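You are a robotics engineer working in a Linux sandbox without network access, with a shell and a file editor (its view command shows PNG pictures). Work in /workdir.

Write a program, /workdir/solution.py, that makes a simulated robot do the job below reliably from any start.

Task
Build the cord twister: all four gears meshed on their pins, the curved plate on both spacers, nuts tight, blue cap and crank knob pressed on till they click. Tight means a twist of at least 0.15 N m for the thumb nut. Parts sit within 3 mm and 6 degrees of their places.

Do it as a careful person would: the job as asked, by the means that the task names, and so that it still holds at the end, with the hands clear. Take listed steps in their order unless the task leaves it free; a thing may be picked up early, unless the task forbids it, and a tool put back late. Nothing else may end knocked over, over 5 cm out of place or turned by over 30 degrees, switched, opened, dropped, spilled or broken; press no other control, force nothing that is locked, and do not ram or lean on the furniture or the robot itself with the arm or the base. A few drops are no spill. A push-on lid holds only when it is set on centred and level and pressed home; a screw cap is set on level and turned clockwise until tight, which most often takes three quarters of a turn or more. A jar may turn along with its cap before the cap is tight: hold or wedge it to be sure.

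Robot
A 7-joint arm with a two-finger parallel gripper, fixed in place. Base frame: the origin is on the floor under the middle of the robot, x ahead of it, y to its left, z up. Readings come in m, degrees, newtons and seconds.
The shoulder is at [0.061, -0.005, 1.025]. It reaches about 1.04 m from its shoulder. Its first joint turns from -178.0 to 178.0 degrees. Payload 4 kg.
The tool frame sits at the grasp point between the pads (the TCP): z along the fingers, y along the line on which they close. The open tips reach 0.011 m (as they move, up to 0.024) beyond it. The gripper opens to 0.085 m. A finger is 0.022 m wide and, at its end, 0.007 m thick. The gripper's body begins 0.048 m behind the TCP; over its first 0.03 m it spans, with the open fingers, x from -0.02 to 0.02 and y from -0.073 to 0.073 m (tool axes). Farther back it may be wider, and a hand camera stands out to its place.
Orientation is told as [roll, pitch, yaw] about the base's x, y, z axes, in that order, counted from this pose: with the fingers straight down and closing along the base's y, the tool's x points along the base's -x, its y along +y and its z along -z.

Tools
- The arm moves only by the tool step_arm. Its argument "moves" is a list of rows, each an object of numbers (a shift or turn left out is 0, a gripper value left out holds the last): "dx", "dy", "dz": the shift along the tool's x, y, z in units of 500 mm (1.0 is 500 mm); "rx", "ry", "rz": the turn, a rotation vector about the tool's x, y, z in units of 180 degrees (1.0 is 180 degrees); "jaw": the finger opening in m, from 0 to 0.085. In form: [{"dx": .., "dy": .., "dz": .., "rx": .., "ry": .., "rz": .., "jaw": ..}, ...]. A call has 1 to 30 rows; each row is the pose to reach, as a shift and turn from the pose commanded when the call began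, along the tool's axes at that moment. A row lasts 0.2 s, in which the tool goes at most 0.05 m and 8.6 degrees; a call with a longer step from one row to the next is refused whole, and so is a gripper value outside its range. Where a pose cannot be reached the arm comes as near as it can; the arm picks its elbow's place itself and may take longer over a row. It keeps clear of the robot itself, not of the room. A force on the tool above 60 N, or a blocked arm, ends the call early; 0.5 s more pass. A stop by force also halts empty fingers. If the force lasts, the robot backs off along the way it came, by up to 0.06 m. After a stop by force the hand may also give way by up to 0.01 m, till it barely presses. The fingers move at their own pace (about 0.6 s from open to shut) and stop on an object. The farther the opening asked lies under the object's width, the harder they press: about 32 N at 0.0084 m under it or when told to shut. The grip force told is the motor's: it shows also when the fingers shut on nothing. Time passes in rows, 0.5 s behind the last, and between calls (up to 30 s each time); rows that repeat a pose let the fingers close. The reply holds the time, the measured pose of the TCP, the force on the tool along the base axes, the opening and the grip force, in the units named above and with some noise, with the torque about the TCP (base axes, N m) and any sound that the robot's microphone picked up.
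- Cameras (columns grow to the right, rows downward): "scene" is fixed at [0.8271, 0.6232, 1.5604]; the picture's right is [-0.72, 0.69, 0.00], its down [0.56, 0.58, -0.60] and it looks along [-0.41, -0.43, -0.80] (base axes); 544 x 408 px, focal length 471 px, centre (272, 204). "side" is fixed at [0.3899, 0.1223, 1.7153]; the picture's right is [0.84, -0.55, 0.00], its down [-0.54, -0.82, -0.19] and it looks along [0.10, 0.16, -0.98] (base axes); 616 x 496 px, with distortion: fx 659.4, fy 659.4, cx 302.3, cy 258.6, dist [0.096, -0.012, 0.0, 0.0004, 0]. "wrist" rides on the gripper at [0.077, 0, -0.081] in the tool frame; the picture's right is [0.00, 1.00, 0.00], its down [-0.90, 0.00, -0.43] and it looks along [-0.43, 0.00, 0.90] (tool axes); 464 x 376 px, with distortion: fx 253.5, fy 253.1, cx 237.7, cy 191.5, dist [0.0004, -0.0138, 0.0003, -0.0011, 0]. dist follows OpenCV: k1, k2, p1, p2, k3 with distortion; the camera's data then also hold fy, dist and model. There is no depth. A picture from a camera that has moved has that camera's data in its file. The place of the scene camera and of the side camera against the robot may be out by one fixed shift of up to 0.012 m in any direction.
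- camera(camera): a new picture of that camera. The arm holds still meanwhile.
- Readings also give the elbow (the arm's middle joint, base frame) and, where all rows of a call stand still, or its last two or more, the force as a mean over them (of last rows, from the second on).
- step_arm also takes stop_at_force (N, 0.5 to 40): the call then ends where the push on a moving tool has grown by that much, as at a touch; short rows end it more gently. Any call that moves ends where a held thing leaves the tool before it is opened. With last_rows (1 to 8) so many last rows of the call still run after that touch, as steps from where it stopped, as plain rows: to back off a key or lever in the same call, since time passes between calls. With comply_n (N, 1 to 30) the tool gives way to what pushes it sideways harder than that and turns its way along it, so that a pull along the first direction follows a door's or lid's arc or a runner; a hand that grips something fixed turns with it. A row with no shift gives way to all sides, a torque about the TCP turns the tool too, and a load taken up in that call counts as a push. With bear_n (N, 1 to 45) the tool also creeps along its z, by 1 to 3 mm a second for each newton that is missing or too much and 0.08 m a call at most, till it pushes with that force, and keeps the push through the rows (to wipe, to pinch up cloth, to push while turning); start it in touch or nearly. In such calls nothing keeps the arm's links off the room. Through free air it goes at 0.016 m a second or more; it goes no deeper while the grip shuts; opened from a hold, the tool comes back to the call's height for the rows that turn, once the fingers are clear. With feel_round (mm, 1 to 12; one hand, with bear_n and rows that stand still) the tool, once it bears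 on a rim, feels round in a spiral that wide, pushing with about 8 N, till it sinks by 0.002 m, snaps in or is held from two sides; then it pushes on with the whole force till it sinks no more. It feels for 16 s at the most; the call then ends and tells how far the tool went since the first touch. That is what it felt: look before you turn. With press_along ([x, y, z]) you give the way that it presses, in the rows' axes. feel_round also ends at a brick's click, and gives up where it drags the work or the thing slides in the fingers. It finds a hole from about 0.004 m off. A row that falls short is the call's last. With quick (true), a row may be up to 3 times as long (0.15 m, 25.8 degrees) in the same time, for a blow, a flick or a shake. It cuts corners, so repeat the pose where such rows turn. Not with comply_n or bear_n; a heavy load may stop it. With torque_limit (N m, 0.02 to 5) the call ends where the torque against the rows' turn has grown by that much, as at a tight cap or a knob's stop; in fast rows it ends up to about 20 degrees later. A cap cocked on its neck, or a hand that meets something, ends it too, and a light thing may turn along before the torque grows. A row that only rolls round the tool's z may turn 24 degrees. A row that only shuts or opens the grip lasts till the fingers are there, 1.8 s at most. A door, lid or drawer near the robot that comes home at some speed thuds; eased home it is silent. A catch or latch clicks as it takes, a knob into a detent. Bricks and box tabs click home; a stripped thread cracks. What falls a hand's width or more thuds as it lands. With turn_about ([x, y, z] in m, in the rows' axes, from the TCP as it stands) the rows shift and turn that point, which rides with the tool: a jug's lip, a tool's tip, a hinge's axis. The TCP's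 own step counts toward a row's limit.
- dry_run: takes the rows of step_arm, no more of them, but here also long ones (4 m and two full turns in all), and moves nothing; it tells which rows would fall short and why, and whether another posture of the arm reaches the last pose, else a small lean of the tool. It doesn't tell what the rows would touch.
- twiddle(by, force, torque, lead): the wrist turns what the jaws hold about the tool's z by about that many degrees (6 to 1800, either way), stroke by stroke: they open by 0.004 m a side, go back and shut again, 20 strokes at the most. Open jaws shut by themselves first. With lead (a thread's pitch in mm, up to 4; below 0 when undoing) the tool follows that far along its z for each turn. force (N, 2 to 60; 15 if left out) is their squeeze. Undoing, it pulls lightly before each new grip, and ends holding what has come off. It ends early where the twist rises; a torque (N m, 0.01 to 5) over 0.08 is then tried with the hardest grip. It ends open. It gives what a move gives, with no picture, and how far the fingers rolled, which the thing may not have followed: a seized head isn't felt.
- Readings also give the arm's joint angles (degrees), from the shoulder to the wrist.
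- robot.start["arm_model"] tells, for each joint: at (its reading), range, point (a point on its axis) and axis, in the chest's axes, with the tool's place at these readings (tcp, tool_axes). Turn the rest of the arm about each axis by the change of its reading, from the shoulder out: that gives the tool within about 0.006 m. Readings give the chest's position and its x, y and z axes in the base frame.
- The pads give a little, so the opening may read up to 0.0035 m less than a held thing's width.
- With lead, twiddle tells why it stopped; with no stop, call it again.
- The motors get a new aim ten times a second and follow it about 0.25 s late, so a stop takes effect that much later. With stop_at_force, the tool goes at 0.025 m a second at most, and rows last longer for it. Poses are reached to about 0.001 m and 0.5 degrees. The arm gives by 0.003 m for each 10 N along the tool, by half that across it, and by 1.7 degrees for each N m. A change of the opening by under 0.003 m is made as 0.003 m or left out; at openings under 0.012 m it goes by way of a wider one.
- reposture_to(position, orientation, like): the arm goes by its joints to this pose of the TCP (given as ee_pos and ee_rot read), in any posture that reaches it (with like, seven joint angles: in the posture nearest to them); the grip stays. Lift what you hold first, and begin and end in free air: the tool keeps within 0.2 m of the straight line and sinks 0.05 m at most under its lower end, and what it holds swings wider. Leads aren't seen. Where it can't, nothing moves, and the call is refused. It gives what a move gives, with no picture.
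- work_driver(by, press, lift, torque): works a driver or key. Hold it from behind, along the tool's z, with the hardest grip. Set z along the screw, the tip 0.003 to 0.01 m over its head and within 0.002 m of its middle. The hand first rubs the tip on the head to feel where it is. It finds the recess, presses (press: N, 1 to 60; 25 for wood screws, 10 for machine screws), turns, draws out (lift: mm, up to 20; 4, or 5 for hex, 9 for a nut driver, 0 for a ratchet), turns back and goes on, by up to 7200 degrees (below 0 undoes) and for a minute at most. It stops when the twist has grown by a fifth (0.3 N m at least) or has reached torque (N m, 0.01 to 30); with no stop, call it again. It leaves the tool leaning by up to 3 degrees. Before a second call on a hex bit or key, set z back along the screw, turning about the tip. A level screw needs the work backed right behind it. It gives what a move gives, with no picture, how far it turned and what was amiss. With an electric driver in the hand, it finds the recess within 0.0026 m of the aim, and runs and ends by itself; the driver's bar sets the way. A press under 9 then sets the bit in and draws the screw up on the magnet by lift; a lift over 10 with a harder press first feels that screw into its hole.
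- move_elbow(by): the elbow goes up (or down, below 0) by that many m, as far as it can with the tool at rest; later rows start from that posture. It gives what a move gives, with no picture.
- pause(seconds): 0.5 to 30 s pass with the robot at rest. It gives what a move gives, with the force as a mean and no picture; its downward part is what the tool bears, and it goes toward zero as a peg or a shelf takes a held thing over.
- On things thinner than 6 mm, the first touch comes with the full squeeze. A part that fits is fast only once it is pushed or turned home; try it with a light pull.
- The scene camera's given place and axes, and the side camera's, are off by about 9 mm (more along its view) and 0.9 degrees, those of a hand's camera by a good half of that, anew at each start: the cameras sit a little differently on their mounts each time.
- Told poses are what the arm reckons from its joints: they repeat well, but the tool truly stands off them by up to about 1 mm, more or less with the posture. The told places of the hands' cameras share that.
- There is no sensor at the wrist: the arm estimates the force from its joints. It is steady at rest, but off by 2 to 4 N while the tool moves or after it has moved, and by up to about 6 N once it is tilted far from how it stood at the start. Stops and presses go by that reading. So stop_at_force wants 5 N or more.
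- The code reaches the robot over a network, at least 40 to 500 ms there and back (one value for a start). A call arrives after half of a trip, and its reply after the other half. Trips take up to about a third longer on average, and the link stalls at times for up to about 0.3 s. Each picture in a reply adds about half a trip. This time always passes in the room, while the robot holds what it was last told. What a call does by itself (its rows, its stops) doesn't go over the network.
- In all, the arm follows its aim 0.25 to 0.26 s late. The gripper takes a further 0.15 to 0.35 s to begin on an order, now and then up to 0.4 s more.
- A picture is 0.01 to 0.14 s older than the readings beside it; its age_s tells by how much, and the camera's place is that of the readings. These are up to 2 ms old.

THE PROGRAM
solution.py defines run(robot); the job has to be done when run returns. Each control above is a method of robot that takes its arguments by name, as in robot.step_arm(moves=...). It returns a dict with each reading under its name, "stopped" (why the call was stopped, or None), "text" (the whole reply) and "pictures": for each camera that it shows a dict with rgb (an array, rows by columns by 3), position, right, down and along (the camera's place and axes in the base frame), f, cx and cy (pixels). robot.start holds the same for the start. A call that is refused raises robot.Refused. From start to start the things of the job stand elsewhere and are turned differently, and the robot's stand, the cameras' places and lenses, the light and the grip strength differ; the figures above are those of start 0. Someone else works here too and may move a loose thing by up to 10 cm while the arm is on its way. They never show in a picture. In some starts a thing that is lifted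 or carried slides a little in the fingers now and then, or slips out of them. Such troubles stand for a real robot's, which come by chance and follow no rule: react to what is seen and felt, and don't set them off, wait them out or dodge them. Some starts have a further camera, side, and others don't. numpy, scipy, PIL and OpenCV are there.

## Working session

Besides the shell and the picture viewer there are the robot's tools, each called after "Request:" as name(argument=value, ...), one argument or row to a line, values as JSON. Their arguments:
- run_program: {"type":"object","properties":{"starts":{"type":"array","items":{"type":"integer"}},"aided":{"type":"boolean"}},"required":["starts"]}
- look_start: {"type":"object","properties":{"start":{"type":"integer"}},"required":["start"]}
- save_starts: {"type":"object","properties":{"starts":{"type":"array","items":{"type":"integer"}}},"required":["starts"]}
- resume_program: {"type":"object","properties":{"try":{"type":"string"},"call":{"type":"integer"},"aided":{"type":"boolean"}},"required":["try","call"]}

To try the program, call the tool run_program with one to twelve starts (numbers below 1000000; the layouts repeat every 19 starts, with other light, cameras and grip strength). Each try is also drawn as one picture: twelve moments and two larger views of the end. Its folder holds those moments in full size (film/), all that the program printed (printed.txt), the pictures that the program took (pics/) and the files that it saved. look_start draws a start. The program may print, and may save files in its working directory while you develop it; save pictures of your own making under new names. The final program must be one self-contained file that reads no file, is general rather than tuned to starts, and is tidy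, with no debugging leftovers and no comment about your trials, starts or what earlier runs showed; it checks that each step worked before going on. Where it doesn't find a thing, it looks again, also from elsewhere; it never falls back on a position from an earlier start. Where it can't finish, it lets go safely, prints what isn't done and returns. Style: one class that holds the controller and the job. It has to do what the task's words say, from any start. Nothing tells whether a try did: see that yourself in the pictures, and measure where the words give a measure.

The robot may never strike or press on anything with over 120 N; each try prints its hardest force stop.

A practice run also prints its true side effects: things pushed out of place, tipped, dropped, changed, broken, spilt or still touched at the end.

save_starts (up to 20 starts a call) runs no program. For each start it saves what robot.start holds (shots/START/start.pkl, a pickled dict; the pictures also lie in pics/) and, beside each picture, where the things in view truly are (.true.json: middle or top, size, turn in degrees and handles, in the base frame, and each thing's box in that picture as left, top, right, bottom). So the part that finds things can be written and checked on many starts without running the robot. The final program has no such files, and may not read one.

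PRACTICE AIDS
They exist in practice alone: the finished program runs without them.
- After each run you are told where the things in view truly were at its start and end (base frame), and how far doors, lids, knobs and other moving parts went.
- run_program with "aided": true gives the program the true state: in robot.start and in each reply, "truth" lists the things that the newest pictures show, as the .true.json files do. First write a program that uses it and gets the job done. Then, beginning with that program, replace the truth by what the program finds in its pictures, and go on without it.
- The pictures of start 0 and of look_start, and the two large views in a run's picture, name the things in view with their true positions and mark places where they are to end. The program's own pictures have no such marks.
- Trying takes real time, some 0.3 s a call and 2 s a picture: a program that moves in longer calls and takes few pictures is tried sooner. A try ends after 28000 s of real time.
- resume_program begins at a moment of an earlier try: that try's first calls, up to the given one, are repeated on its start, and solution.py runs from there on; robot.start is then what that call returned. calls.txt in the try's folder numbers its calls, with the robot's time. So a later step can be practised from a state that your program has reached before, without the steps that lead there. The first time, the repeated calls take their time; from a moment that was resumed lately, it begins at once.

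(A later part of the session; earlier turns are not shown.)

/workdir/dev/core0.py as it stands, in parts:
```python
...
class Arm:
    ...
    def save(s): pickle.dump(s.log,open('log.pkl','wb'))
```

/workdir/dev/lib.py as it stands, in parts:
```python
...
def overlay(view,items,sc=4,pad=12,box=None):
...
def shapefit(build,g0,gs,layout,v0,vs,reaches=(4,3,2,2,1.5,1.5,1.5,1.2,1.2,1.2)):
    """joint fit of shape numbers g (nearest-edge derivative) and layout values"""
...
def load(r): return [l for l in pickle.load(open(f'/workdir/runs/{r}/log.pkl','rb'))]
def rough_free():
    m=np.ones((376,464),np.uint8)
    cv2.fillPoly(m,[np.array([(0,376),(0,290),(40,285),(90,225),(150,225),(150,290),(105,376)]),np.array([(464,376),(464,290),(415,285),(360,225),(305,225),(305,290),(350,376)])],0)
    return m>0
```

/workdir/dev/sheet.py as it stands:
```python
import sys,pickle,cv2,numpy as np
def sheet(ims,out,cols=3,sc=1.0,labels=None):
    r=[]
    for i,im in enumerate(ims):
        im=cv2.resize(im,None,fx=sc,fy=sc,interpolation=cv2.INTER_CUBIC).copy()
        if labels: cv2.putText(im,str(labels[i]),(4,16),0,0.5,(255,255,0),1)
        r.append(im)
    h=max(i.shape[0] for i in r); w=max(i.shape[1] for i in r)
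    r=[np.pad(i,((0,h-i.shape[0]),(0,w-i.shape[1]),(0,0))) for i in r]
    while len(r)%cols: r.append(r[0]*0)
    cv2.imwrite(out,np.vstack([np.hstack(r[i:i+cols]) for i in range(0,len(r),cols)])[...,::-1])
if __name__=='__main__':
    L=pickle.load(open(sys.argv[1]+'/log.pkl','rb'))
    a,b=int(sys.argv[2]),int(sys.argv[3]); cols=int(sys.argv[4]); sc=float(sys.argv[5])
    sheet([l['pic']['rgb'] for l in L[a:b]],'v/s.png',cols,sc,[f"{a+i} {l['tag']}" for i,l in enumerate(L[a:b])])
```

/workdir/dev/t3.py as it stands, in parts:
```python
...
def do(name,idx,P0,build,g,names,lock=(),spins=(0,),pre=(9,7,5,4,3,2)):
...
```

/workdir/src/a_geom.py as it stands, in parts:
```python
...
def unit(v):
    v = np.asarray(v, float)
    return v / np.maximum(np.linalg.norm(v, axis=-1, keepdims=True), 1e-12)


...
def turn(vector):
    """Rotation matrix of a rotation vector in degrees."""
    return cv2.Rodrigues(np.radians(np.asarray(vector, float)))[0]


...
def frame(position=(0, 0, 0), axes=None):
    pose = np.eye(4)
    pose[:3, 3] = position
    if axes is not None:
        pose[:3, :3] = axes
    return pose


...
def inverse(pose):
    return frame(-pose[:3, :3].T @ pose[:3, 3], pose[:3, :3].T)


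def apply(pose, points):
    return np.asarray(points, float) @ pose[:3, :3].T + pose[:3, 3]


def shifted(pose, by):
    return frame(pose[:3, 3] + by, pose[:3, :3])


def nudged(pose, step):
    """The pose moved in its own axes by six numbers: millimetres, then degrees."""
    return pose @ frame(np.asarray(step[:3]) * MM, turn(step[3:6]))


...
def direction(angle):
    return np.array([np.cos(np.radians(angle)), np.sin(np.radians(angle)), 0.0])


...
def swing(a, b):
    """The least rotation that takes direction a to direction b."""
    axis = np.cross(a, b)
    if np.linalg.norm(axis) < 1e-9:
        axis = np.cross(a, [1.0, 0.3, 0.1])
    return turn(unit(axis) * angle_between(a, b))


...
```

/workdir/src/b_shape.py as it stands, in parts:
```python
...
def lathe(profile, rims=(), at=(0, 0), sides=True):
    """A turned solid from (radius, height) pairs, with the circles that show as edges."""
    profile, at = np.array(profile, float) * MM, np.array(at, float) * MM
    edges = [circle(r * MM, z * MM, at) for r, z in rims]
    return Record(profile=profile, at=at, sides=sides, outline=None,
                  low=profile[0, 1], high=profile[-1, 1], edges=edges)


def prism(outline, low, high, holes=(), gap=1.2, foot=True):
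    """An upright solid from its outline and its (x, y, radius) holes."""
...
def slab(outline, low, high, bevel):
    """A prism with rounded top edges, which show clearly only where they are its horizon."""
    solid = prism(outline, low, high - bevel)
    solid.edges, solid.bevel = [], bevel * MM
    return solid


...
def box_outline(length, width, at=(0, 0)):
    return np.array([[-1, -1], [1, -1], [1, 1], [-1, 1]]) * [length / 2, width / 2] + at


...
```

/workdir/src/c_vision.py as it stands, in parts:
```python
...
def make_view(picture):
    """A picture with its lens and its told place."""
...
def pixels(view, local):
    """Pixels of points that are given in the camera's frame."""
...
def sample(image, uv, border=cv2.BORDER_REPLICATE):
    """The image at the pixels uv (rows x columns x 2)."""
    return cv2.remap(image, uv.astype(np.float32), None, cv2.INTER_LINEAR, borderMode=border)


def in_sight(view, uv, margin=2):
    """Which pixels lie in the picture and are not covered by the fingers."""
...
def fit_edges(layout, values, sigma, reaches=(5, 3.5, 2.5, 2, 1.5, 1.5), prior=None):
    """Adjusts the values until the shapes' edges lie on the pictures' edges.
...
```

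View /workdir/v/s.png

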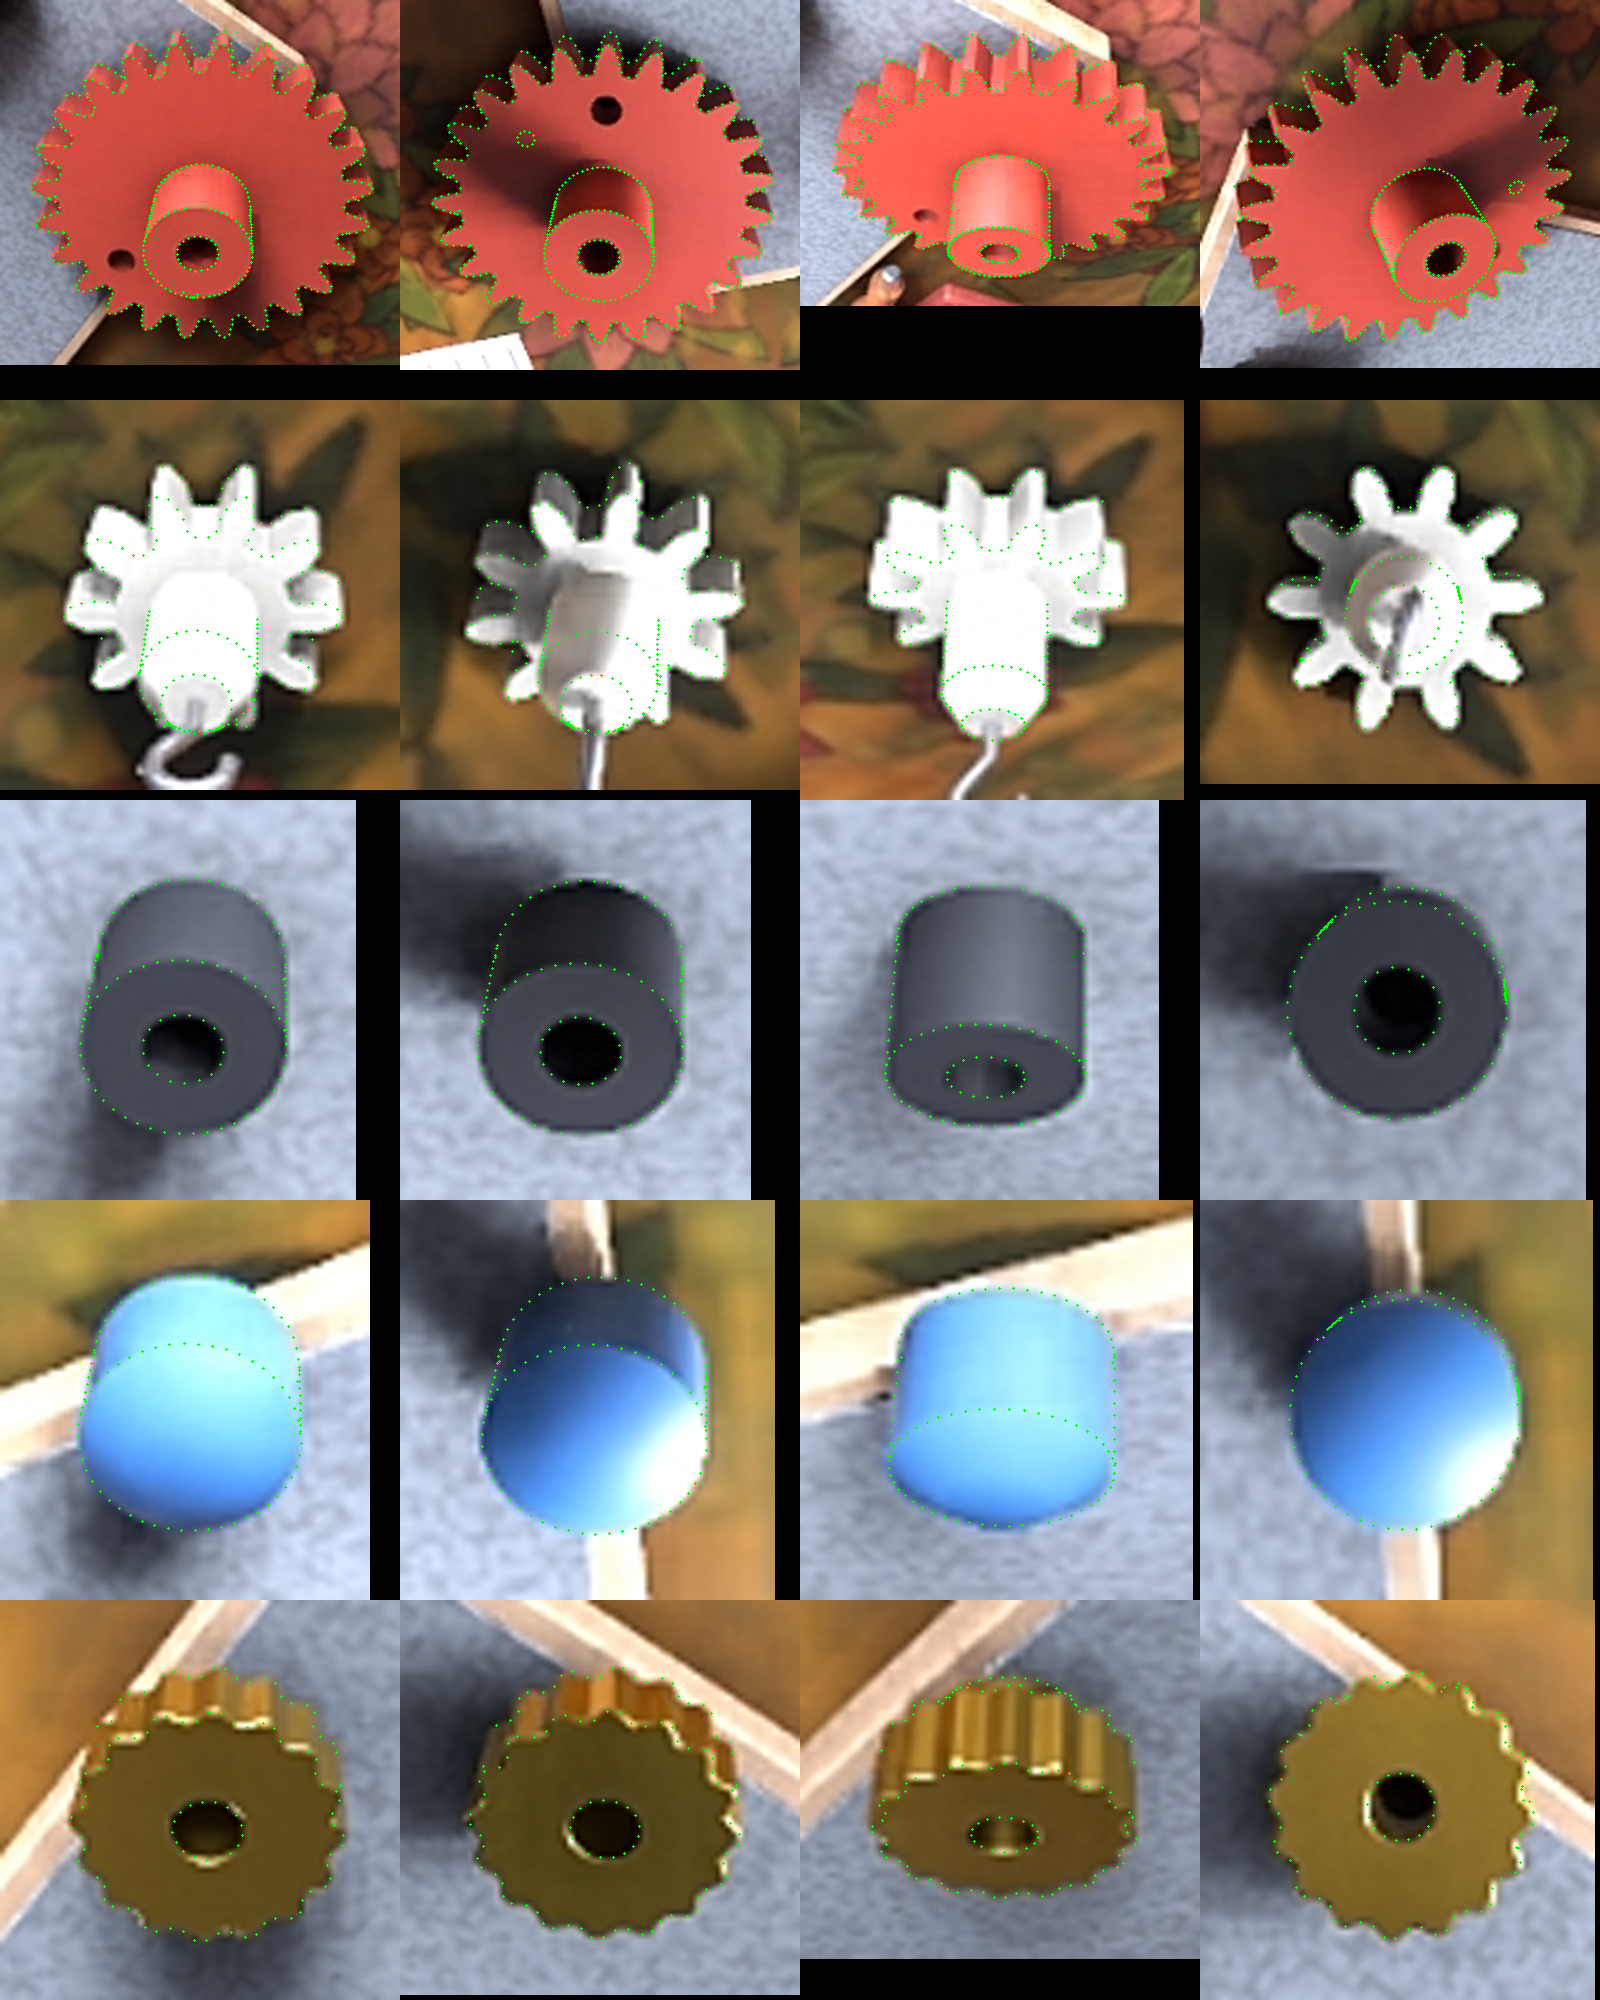

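```bash
cd /workdir; export OMP_NUM_THREADS=1; cat > dev/t4.py <<'E'
from lib import *
def build(g):
    ay,R,sx,sy,hs,hp,ha,w1,w2,ln,wd,hsh,ang,hth,hw,rp,rs,ra,bev=g
    S=[slab(box_outline(ln,wd),-16,0,bev)]
    S.append(lathe([(w1,0),(w1,hw)],[(w1,hw)],(0,ay)))
    S.append(lathe([(ra,hw),(ra,hsh-1),(3,hsh),(3,ha-1),(2,ha)],[(2,ha),(3,ha-1),(ra,hsh-1)],(0,ay)))
    for a in (90-ang,90,90+ang):
        at=direction(a)[:2]*R+[0,ay]
        S+=[lathe([(w2,0),(w2,hw)],[(w2,hw)],at),lathe([(rp,hw),(rp,hp-1),(rp-1,hp)],[(rp-1,hp),(rp,hp-1)],at)]
    for s in(-1,1): S.append(lathe([(rs,0),(rs,hs-1),(rs-1,hs)],[(rs,0),(rs,hth),(rs-1,hs),(rs,hs-1)],(s*sx,sy)))
    return S
g0=[-12,52,54.2,-14.9,30,16,37,9,6,159.5,123.5,29.2,45,20.3,.3,2.9,3,4,1.5]
for r in ['005_start1','005_start5','005_start13','005_start15','005_start17','005_start18']:
    L=load(r); T=L[-1]['truth']; b=[t for t in T if 'base' in t['name']][0]
    off=np.mean([l['pic']['position']-l['p']-l['R']@[0.077,0,-0.0813] for l in L[:-1]],0)
    V=[make_view(l['pic']) for l in L[1:7]+L[8:11]]
    for v in V: v.free=rough_free(); v.told=shifted(v.told,-off)
    B0=frame([*b['centre'][:2],0.781],turn([0,0,b['yaw']])); S=build(g0)
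    x,sh=fit_edges(lambda x:[(v,S[:1],inverse(nudged(v.told,x[:6]))@nudged(B0,x[6:12])) for v in V],np.zeros(12),[5,5,5,1,1,1,1,1,1,1,1,1],reaches=(14,12,10,8,6,5,4,3,2))
    lay=lambda x:[(v,None,inverse(nudged(nudged(v.told,x[:6]),x[12+6*i:18+6*i]))@nudged(B0,x[6:12])) for i,v in enumerate(V)]
    x=np.r_[x,np.zeros(54)]
    g,x,sh=shapefit(build,g0,[3]*len(g0),lay,x,[5,5,5,1,1,1,5,5,5,1,1,2]+[.2,.2,.2,.03,.03,.03]*9,reaches=(3,2,2,1.5,1.5,1.5,1.2,1.2))
    print(r,g,'\n   ',x[:12],sh,x[12:].reshape(-1,6).std(0))
    np.save(f'dev/x_{r}.npy',np.r_[x[:12],off])
E
python3 dev/t4.py
cat > dev/t5.py <<'E'
from t3 import *
def plate(g):
    ro,ri,a0,R,hb,sx,sy,hs=g; a=np.radians(np.linspace(-a0,180+a0,22))
    o=np.r_[np.c_[ro*np.cos(a),ro*np.sin(a)],np.c_[ri*np.cos(a),ri*np.sin(a)][::-1]]
    return [prism(o,0,6,[(*(direction(k)[:2]*R),hb) for k in(45,90,135)]+[(sx,sy,hs),(-sx,sy,hs)],gap=2.5)]
def knob(g):
    rp,lp,rn,ln,rn2,r1,z1,r2,z2,r3,z3,r4,H=g
    return [lathe([(rp-1,0),(rp,1),(rp,lp)],[(rp-1,0)]),lathe([(rn,lp),(rn2,ln),(r1,z1),(r2,z2),(r3,z3),(r4,H)],[(rn,lp),(r4,H)])]
def block(g): w,h,b=g; return [prism(box_outline(w,w),0,h,[(0,0,b)],gap=2)]
do('red',[10,11,12,13],frame([.4438,.6015,.7596],turn([0,0,-62.4])),red,[32.7,3,2.2,39,.93,10,11,28,4.2,24,0,3.2],'r0 w0 w1 rt w2 h hub H b cr ca ch')
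P=frame([.683,.258,.7675],turn([0,0,-135]))@frame([0,-.025,0])
do('plate',[30,31,32,33],P,plate,[68,38,15,52,7.5,54.2,-2.9,3.6],'ro ri a0 R hb sx sy hs',spins=(0,90,180,270),pre=(14,12,9,7,5,4,3,2))
best=None
for s in (1,-1):
  ax=s*direction(61+90); P=frame(np.array([.529,.539,.7588])-ax*.03,swing(UP,ax))
  if ax[0]>0: do('knob',[34,5,6,35,36],P,knob,[3,8,5.3,23,4.7,8.3,40,8.5,50,7,57,3,60],'rp lp rn ln rn2 r1 z1 r2 z2 r3 z3 r4 H')
U=turn([0,0,-45])
do('block',[10,11,12,36],frame(np.array([.521,.379,.7595])+U@[-.228,.03,0],U),block,[22,11,3.5],'w h b',pre=(14,12,9,7,5,4,3,2))
sheet(ims,'v/s.png',4)
E
python3 dev/t5.py
```

```text
005_start1 [-11.75  51.91  53.93 -14.47  29.63  15.07  36.29   8.91   6.01 158.75 124.11  27.88  45.05  19.61  -0.14   3.     2.92   3.94   2.04] 
    [ 2.72 -0.28 -2.74 -0.42  0.05 -0.15 -0.76 -0.1   0.77  0.48 -0.33  0.05] [0.51 0.55 0.57 0.59 0.64 0.58 0.6  0.55 0.62] [0.1  0.08 0.11 0.   0.01 0.01]
005_start5 [-12.12  51.87  54.   -14.93  29.62  15.63  37.03   8.89   6.02 157.9  122.34  28.78  45.01  20.29   0.55   2.97   2.99   4.03   0.15] 
    [ 0.85  5.75  4.4  -0.31  0.28 -0.48  0.62  0.76  0.16 -0.02 -0.29 -0.03] [0.72 0.62 0.67 0.71 0.64 0.63 0.69 0.68 0.7 ] [0.29 0.15 0.13 0.01 0.02 0.01]
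005_start13 [-12.34  51.85  53.76 -15.22  29.96  15.5   36.88   8.85   6.02 158.44 122.2   28.37  45.02  19.79   0.43   3.08   2.87   4.02   0.62] 
    [ 0.44 -1.43  3.36  0.23 -0.57 -0.   -0.06 -0.06  0.45 -0.03  0.33  0.05] [0.57 0.58 0.64 0.59 0.61 0.61 0.61 0.62 0.62] [0.08 0.05 0.08 0.   0.01 0.01]
005_start15 [-11.64  51.77  53.56 -14.44  29.77  15.1   36.95   8.94   6.03 158.35 123.34  28.45  45.1   19.72  -0.02   2.96   2.77   3.98   2.04] 
    [-2.62  0.3   3.46  0.17  0.05 -0.02 -0.04  0.23 -0.24  0.13  0.21  0.09] [0.73 0.66 0.7  0.68 0.64 0.49 0.68 0.68 0.69] [0.1  0.07 0.07 0.01 0.01 0.01]
005_start17 [-12.12  51.73  53.65 -14.97  30.44  15.8   37.28   8.9    5.99 158.4  122.2   29.04  45.1   19.89   0.61   3.05   2.75   3.99   0.28] 
    [ 4.59 -4.48  2.6   0.21 -0.03  0.24  0.19  0.03  0.3  -0.27  0.39 -0.02] [0.82 0.54 0.65 0.63 0.64 0.55 0.6  0.59 0.64] [0.09 0.08 0.08 0.01 0.01 0.01]
005_start18 [-12.22  51.74  53.97 -15.2   29.85  15.7   37.46   8.97   6.02 157.72 121.96  29.04  45.06  20.01   0.75   2.88   2.87   4.03   0.14] 
    [-0.89 -0.61 -4.79 -0.08 -0.15  0.06  0.42  0.01 -0.34  0.02 -0.23 -0.15] [0.77 0.63 0.66 0.66 0.67 0.62 0.64 0.64 0.67] [0.09 0.07 0.07 0.01 0.01 0.  ]
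red {'r0': 32.78, 'w0': 3.01, 'w1': 2.21, 'rt': 39.08, 'w2': 0.93, 'h': 9.94, 'hub': 11.09, 'H': 28.23, 'b': 4.23, 'cr': 24.68, 'ca': -0.08, 'ch': 3.24} [444.03 601.62 759.64] -62.4 [0.77 0.78 0.68 0.78]
plate {'ro': 68.39, 'ri': 38.01, 'a0': 14.63, 'R': 52.28, 'hb': 7.8, 'sx': 54.47, 'sy': -2.72, 'hs': 3.6} [665.69 276.55 767.35] -135.5 [0.79 0.84 0.73 0.84]
knob {'rp': 1.9, 'lp': 9.3, 'rn': 5.14, 'ln': 24.08, 'rn2': 4.17, 'r1': 8.44, 'z1': 38.01, 'r2': 8.66, 'z2': 50.11, 'r3': 8.28, 'z3': 56.85, 'r4': 4.27, 'H': 60.97} [503.22 554.23 758.79] 61.0 [0.76 0.76 0.79 0.75 0.64]
block {'w': 23.94, 'h': 10.76, 'b': 3.65} [381.92 559.5  759.99] -45.5 [0.81 0.89 0.71 0.75]
```

View /workdir/v/s.png

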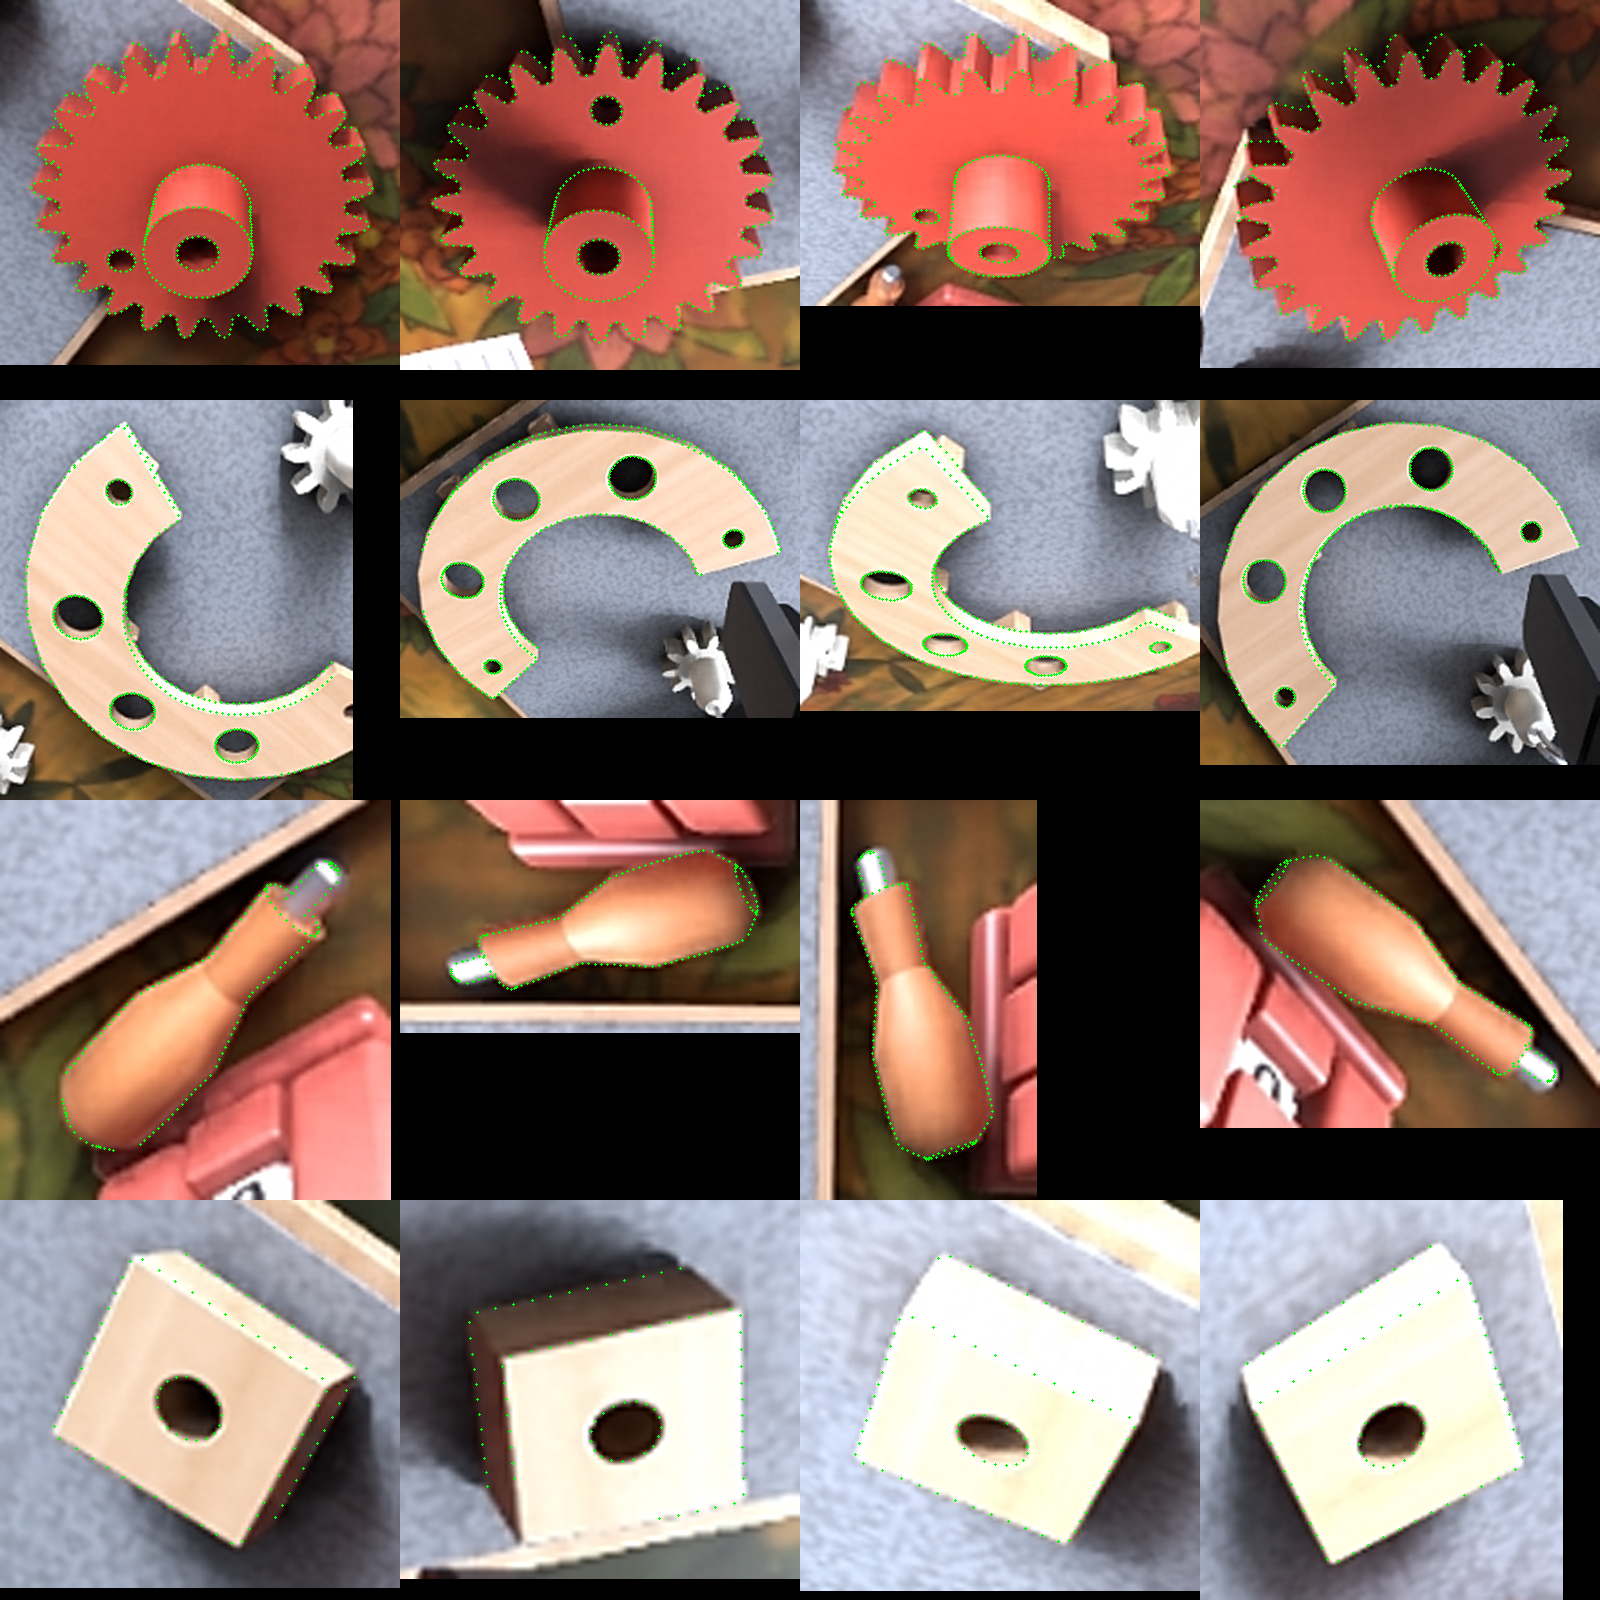

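```bash
cd /workdir; export OMP_NUM_THREADS=1; cat > dev/t6.py <<'E'
from lib import *
MOUNT=frame([.077,0,-.0813],Rotation.from_euler('ZYX',[90,0,-25.5],degrees=True).as_matrix())
ims=[]
for r,idx in(('005_start17',(9,11,12,13)),('005_start5',(9,11,12,13))):
    L=load(r); x=np.load(f'dev/x_{r}.npy')
    for i in idx:
        l=L[i]; v=make_view(l['pic']); w=l['w']*1000; tip=11+13*np.sqrt(max(0,1-(w/85)**1.6)) 
        S=[prism(box_outline(22,7,(0,s*(w/2+3.5))),tip-37.5,tip) for s in(-1,1)]
        cx=int(237+ (w/2+3)*2.7)
        im=overlay(v,[(S,inverse(nudged(MOUNT,x[:6])))],sc=3.2,box=(cx-65,205,cx+65,376)); ims.append(im)
sheet(ims,'v/s.png',4)
E
python3 dev/t6.py
```

```text
(no output)
```

View /workdir/v/s.png

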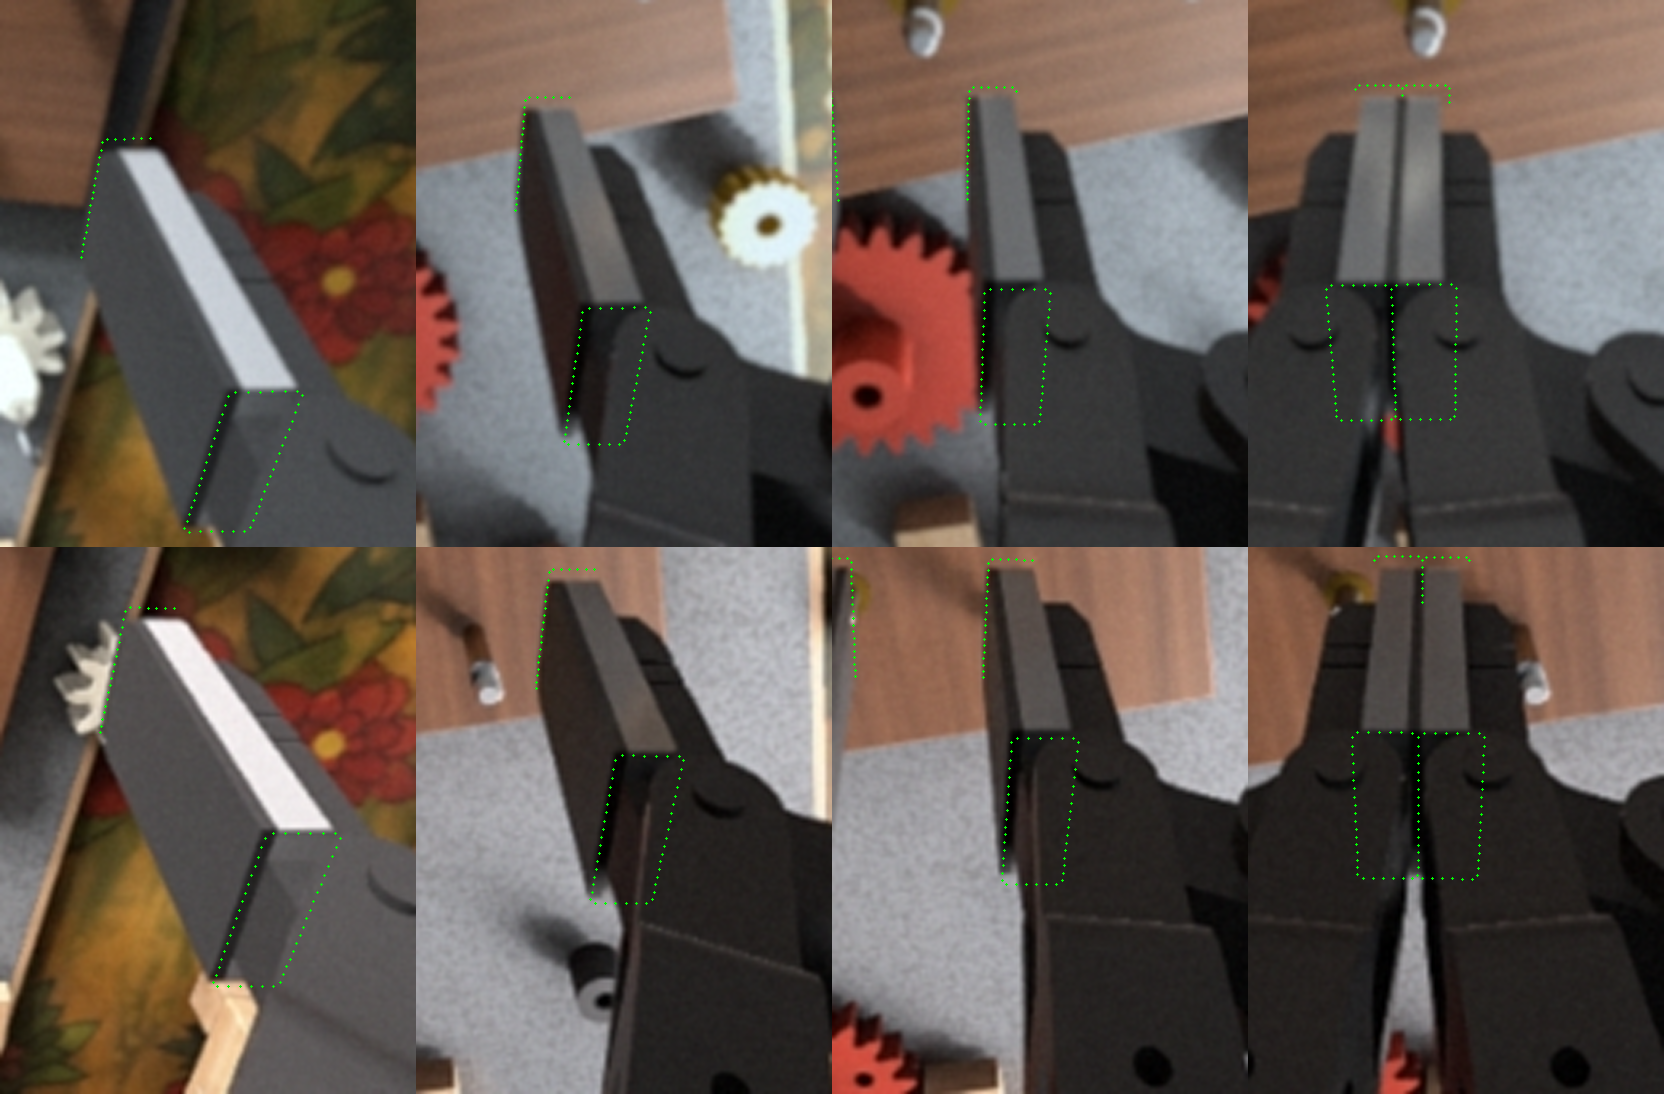

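```bash
cd /workdir; export OMP_NUM_THREADS=1; cat >> dev/lib.py <<'E'
def calibrated(r):
    L=load(r); x=np.load(f'/workdir/dev/x_{r}.npy'); V=[]
    for l in L[:-1]:
        v=make_view(l['pic']); v.free=rough_free(); v.told=shifted(v.told,-x[12:]); v.pose=nudged(v.told,x[:6]); v.tag=l['tag']; V.append(v)
    T=L[-1]['truth']; pl=[t for t in T if 'plate' in t['name']][0]; U=turn([0,0,pl['yaw']+90]); c=np.array(pl['centre'])-U@[0.2,0.03,0]; c[2]=0.75
    return V,T,frame(c,U)
RUNS=['005_start1','005_start5','005_start13','005_start15','005_start17','005_start18']
E
cat > dev/t7.py <<'E'
from lib import *
def straighten(view,image):
    h,w=image.shape[:2]; u,v=np.meshgrid(np.arange(w),np.arange(h))
    rays=np.dstack([(u-view.centre[0])/view.focal[0],(v-view.centre[1])/view.focal[1],np.ones((h,w))])
    return sample(image,pixels(view,rays))
def sweep(V,F,half=(0.44,0.22),cell=1.25*MM,levels=None):
    size=(int(2*half[0]/cell),int(2*half[1]/cell))
    feats=[]
    for v in V:
        lg=np.log(cv2.GaussianBlur(v.rgb,(0,0),0.7)+15); g=lg.mean(2,keepdims=True)
        hp=g[...,0]-cv2.GaussianBlur(g[...,0],(0,0),3)
        ch=lg-g; c1=ch[...,0]-ch[...,2]; c2=ch[...,1]*1.5
        f=[hp,c1-0.8*cv2.GaussianBlur(c1,(0,0),5),c2-0.8*cv2.GaussianBlur(c2,(0,0),5),np.ones_like(hp)]
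        feats.append(straighten(v,np.dstack(f)*v.free[...,None]).astype(np.float32))
    cost=[]
    for z in levels:
        S=np.zeros((size[1],size[0],4),np.float32); Q=np.zeros((size[1],size[0]),np.float32)
        for v,f in zip(V,feats):
            M=(inverse(v.pose)@F)[:3]; K=np.array([[v.focal[0],0,v.centre[0]],[0,v.focal[1],v.centre[1]],[0,0,1]])
            H=K@M@np.array([[cell,0,-half[0]],[0,cell,-half[1]],[0,0,z],[0,0,1]])
            w=cv2.warpPerspective(f,H,size,flags=cv2.INTER_LINEAR|cv2.WARP_INVERSE_MAP)
            S+=w; Q+=cv2.transform(w*w,np.array([[1,1,1,0]],np.float32))
        n=S[...,3]; mm=cv2.transform(S*S,np.array([[1,1,1,0]],np.float32))/np.maximum(n,1e-3)
        var=cv2.GaussianBlur(Q-mm,(0,0),1.8); tot=cv2.GaussianBlur(Q*(1-1/np.maximum(n,1)),(0,0),1.8); dof=cv2.GaussianBlur(np.maximum(n-1,0),(0,0),1.8)
        cost.append((var+0.0008*dof+0.001)/(tot+0.0008*dof+0.001))
    return np.array(cost)
ims=[]
for r in RUNS[:6:2]:
    V,T,F=calibrated(r); t=time.time(); lv=np.r_[np.arange(0,40,2.25),np.arange(42,110,4)]*MM
    C=sweep(V[:8],F,levels=lv); print(time.time()-t)
    Cs=np.array([cv2.GaussianBlur(c,(0,0),1) for c in C])
    h=lv[Cs.argmin(0)]; conf=Cs.min(0)
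    im=cv2.applyColorMap((np.clip(h/0.06,0,1)*255).astype(np.uint8),cv2.COLORMAP_TURBO)[...,::-1].copy(); im[conf>0.5]=0
    ims.append(im[::-1]); ims.append(cv2.cvtColor((np.clip(np.minimum(C[0],C[4]),0,1)*255).astype(np.uint8),cv2.COLOR_GRAY2RGB)[::-1])
sheet(ims,'v/s.png',2,1.15)
E
python3 dev/t7.py
```

```text
1.150763988494873
1.2119312286376953
1.0440683364868164
```

View /workdir/v/s.png

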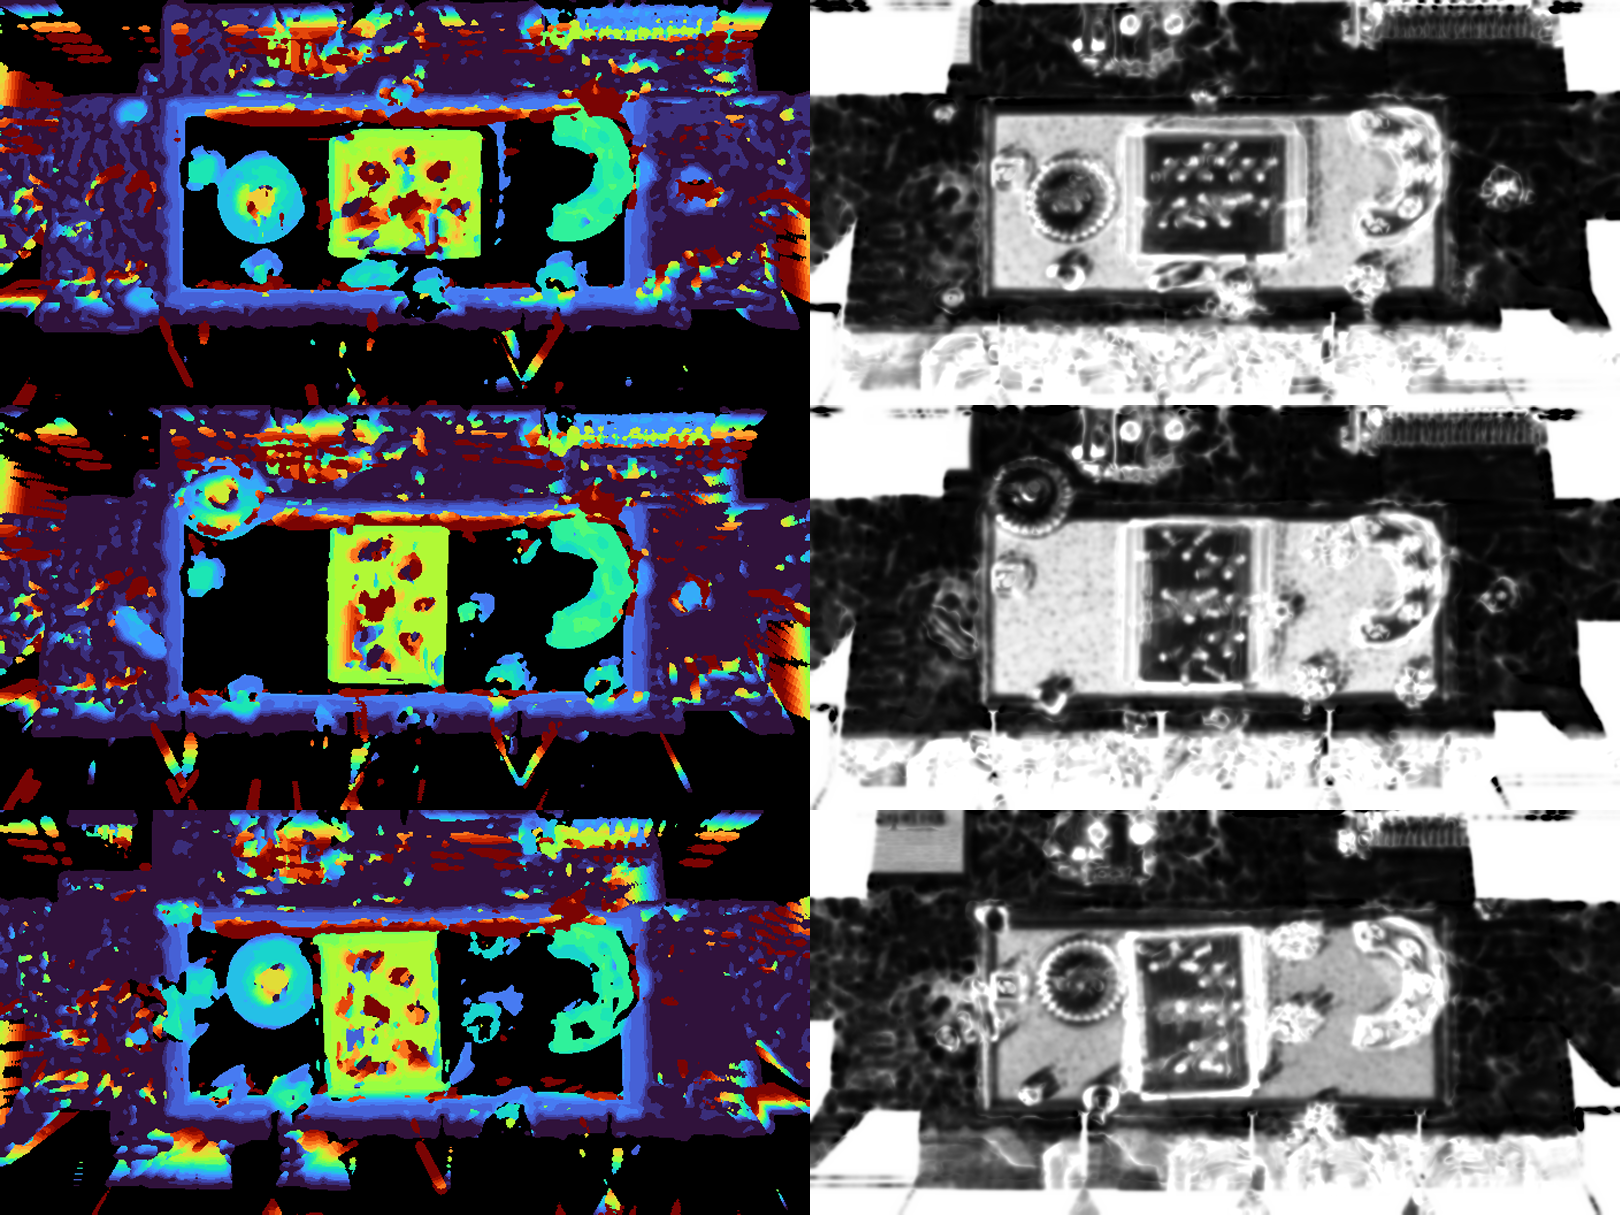

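```bash
cd /workdir; export OMP_NUM_THREADS=1; cat > dev/t8.py <<'E'
from lib import *
def stereo_points(a,b,floor,top=0.11):
    base=b.pose[:3,3]-a.pose[:3,3]; ex=unit(base); ez=unit(-UP+ex*ex[2]); axes=np.c_[ex,np.cross(ez,ex),ez]
    f=230.; n=460; B=np.linalg.norm(base); H=a.pose[2,3]-floor
    u,v=np.meshgrid(np.arange(n)-n/2,np.arange(n)-n/2); d0=int(f*B/H)-6; nd=16*int(np.ceil((f*B/(H-top)-d0)/16))
    ims=[];ok=[]
    for view,s in((a,d0/2),(b,-d0/2)):
        uv=pixels(view,np.dstack([(u+s)/f,v/f,np.ones_like(u)])@(view.pose[:3,:3].T@axes).T)
        m=in_sight(view,uv); im=np.log(sample(cv2.GaussianBlur(view.rgb,(0,0),0.6),uv)+20); ok.append(m); ims.append(im)
    both=ok[0]&ok[1]; ims[1]+=np.median((ims[0]-ims[1])[both],axis=0)
    ims=[np.pad((np.clip((i-3)*97,0,255)*m[...,None]).astype(np.uint8),((0,0),(nd,0),(0,0))) for i,m in zip(ims,ok)]
    bs=5; d=cv2.StereoSGBM_create(0,nd,bs,P1=12*3*bs*bs,P2=80*3*bs*bs,disp12MaxDiff=1,preFilterCap=31,uniquenessRatio=8,speckleWindowSize=80,speckleRange=1,mode=cv2.STEREO_SGBM_MODE_HH).compute(*ims)[:,nd:]/16
    col=np.clip(np.round(u+n/2-d).astype(int),0,n-1); good=(d>0.5)&ok[0]&np.take_along_axis(ok[1],col,1)
    z=f*B/(d+d0); P=np.dstack([(u+d0/2)/f*z,v/f*z,z])[good]
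    return P@axes.T+a.pose[:3,3]
ims=[]
for r in RUNS:
    V,T,F=calibrated(r); t=time.time(); M=[]
    for a,b in zip(V[:7],V[1:8]):
        P=apply(inverse(F),stereo_points(a,b,0.75)); i=np.round((P[:,:2]+[.44,.25])/.002).astype(int); k=(i>=0).all(1)&(i<[440,250]).all(1)
        m=np.full((250,440),-1.); np.maximum.at(m,(i[k,1],i[k,0]),P[k,2]); m[m==-1]=np.nan; M.append(m)
    print(time.time()-t)
    import warnings; warnings.simplefilter('ignore'); h=np.nanmedian(M,0)
    im=cv2.applyColorMap((np.clip((np.nan_to_num(h)+.005)/0.07,0,1)*255).astype(np.uint8),cv2.COLORMAP_TURBO)[...,::-1].copy(); im[np.isnan(h)]=0
    ims.append(im[::-1])
sheet(ims,'v/s.png',2,1.8)
E
python3 dev/t8.py
```

```text
0.99991774559021
0.9809844493865967
0.9974815845489502
0.9694263935089111
0.9294278621673584
0.9352374076843262
```

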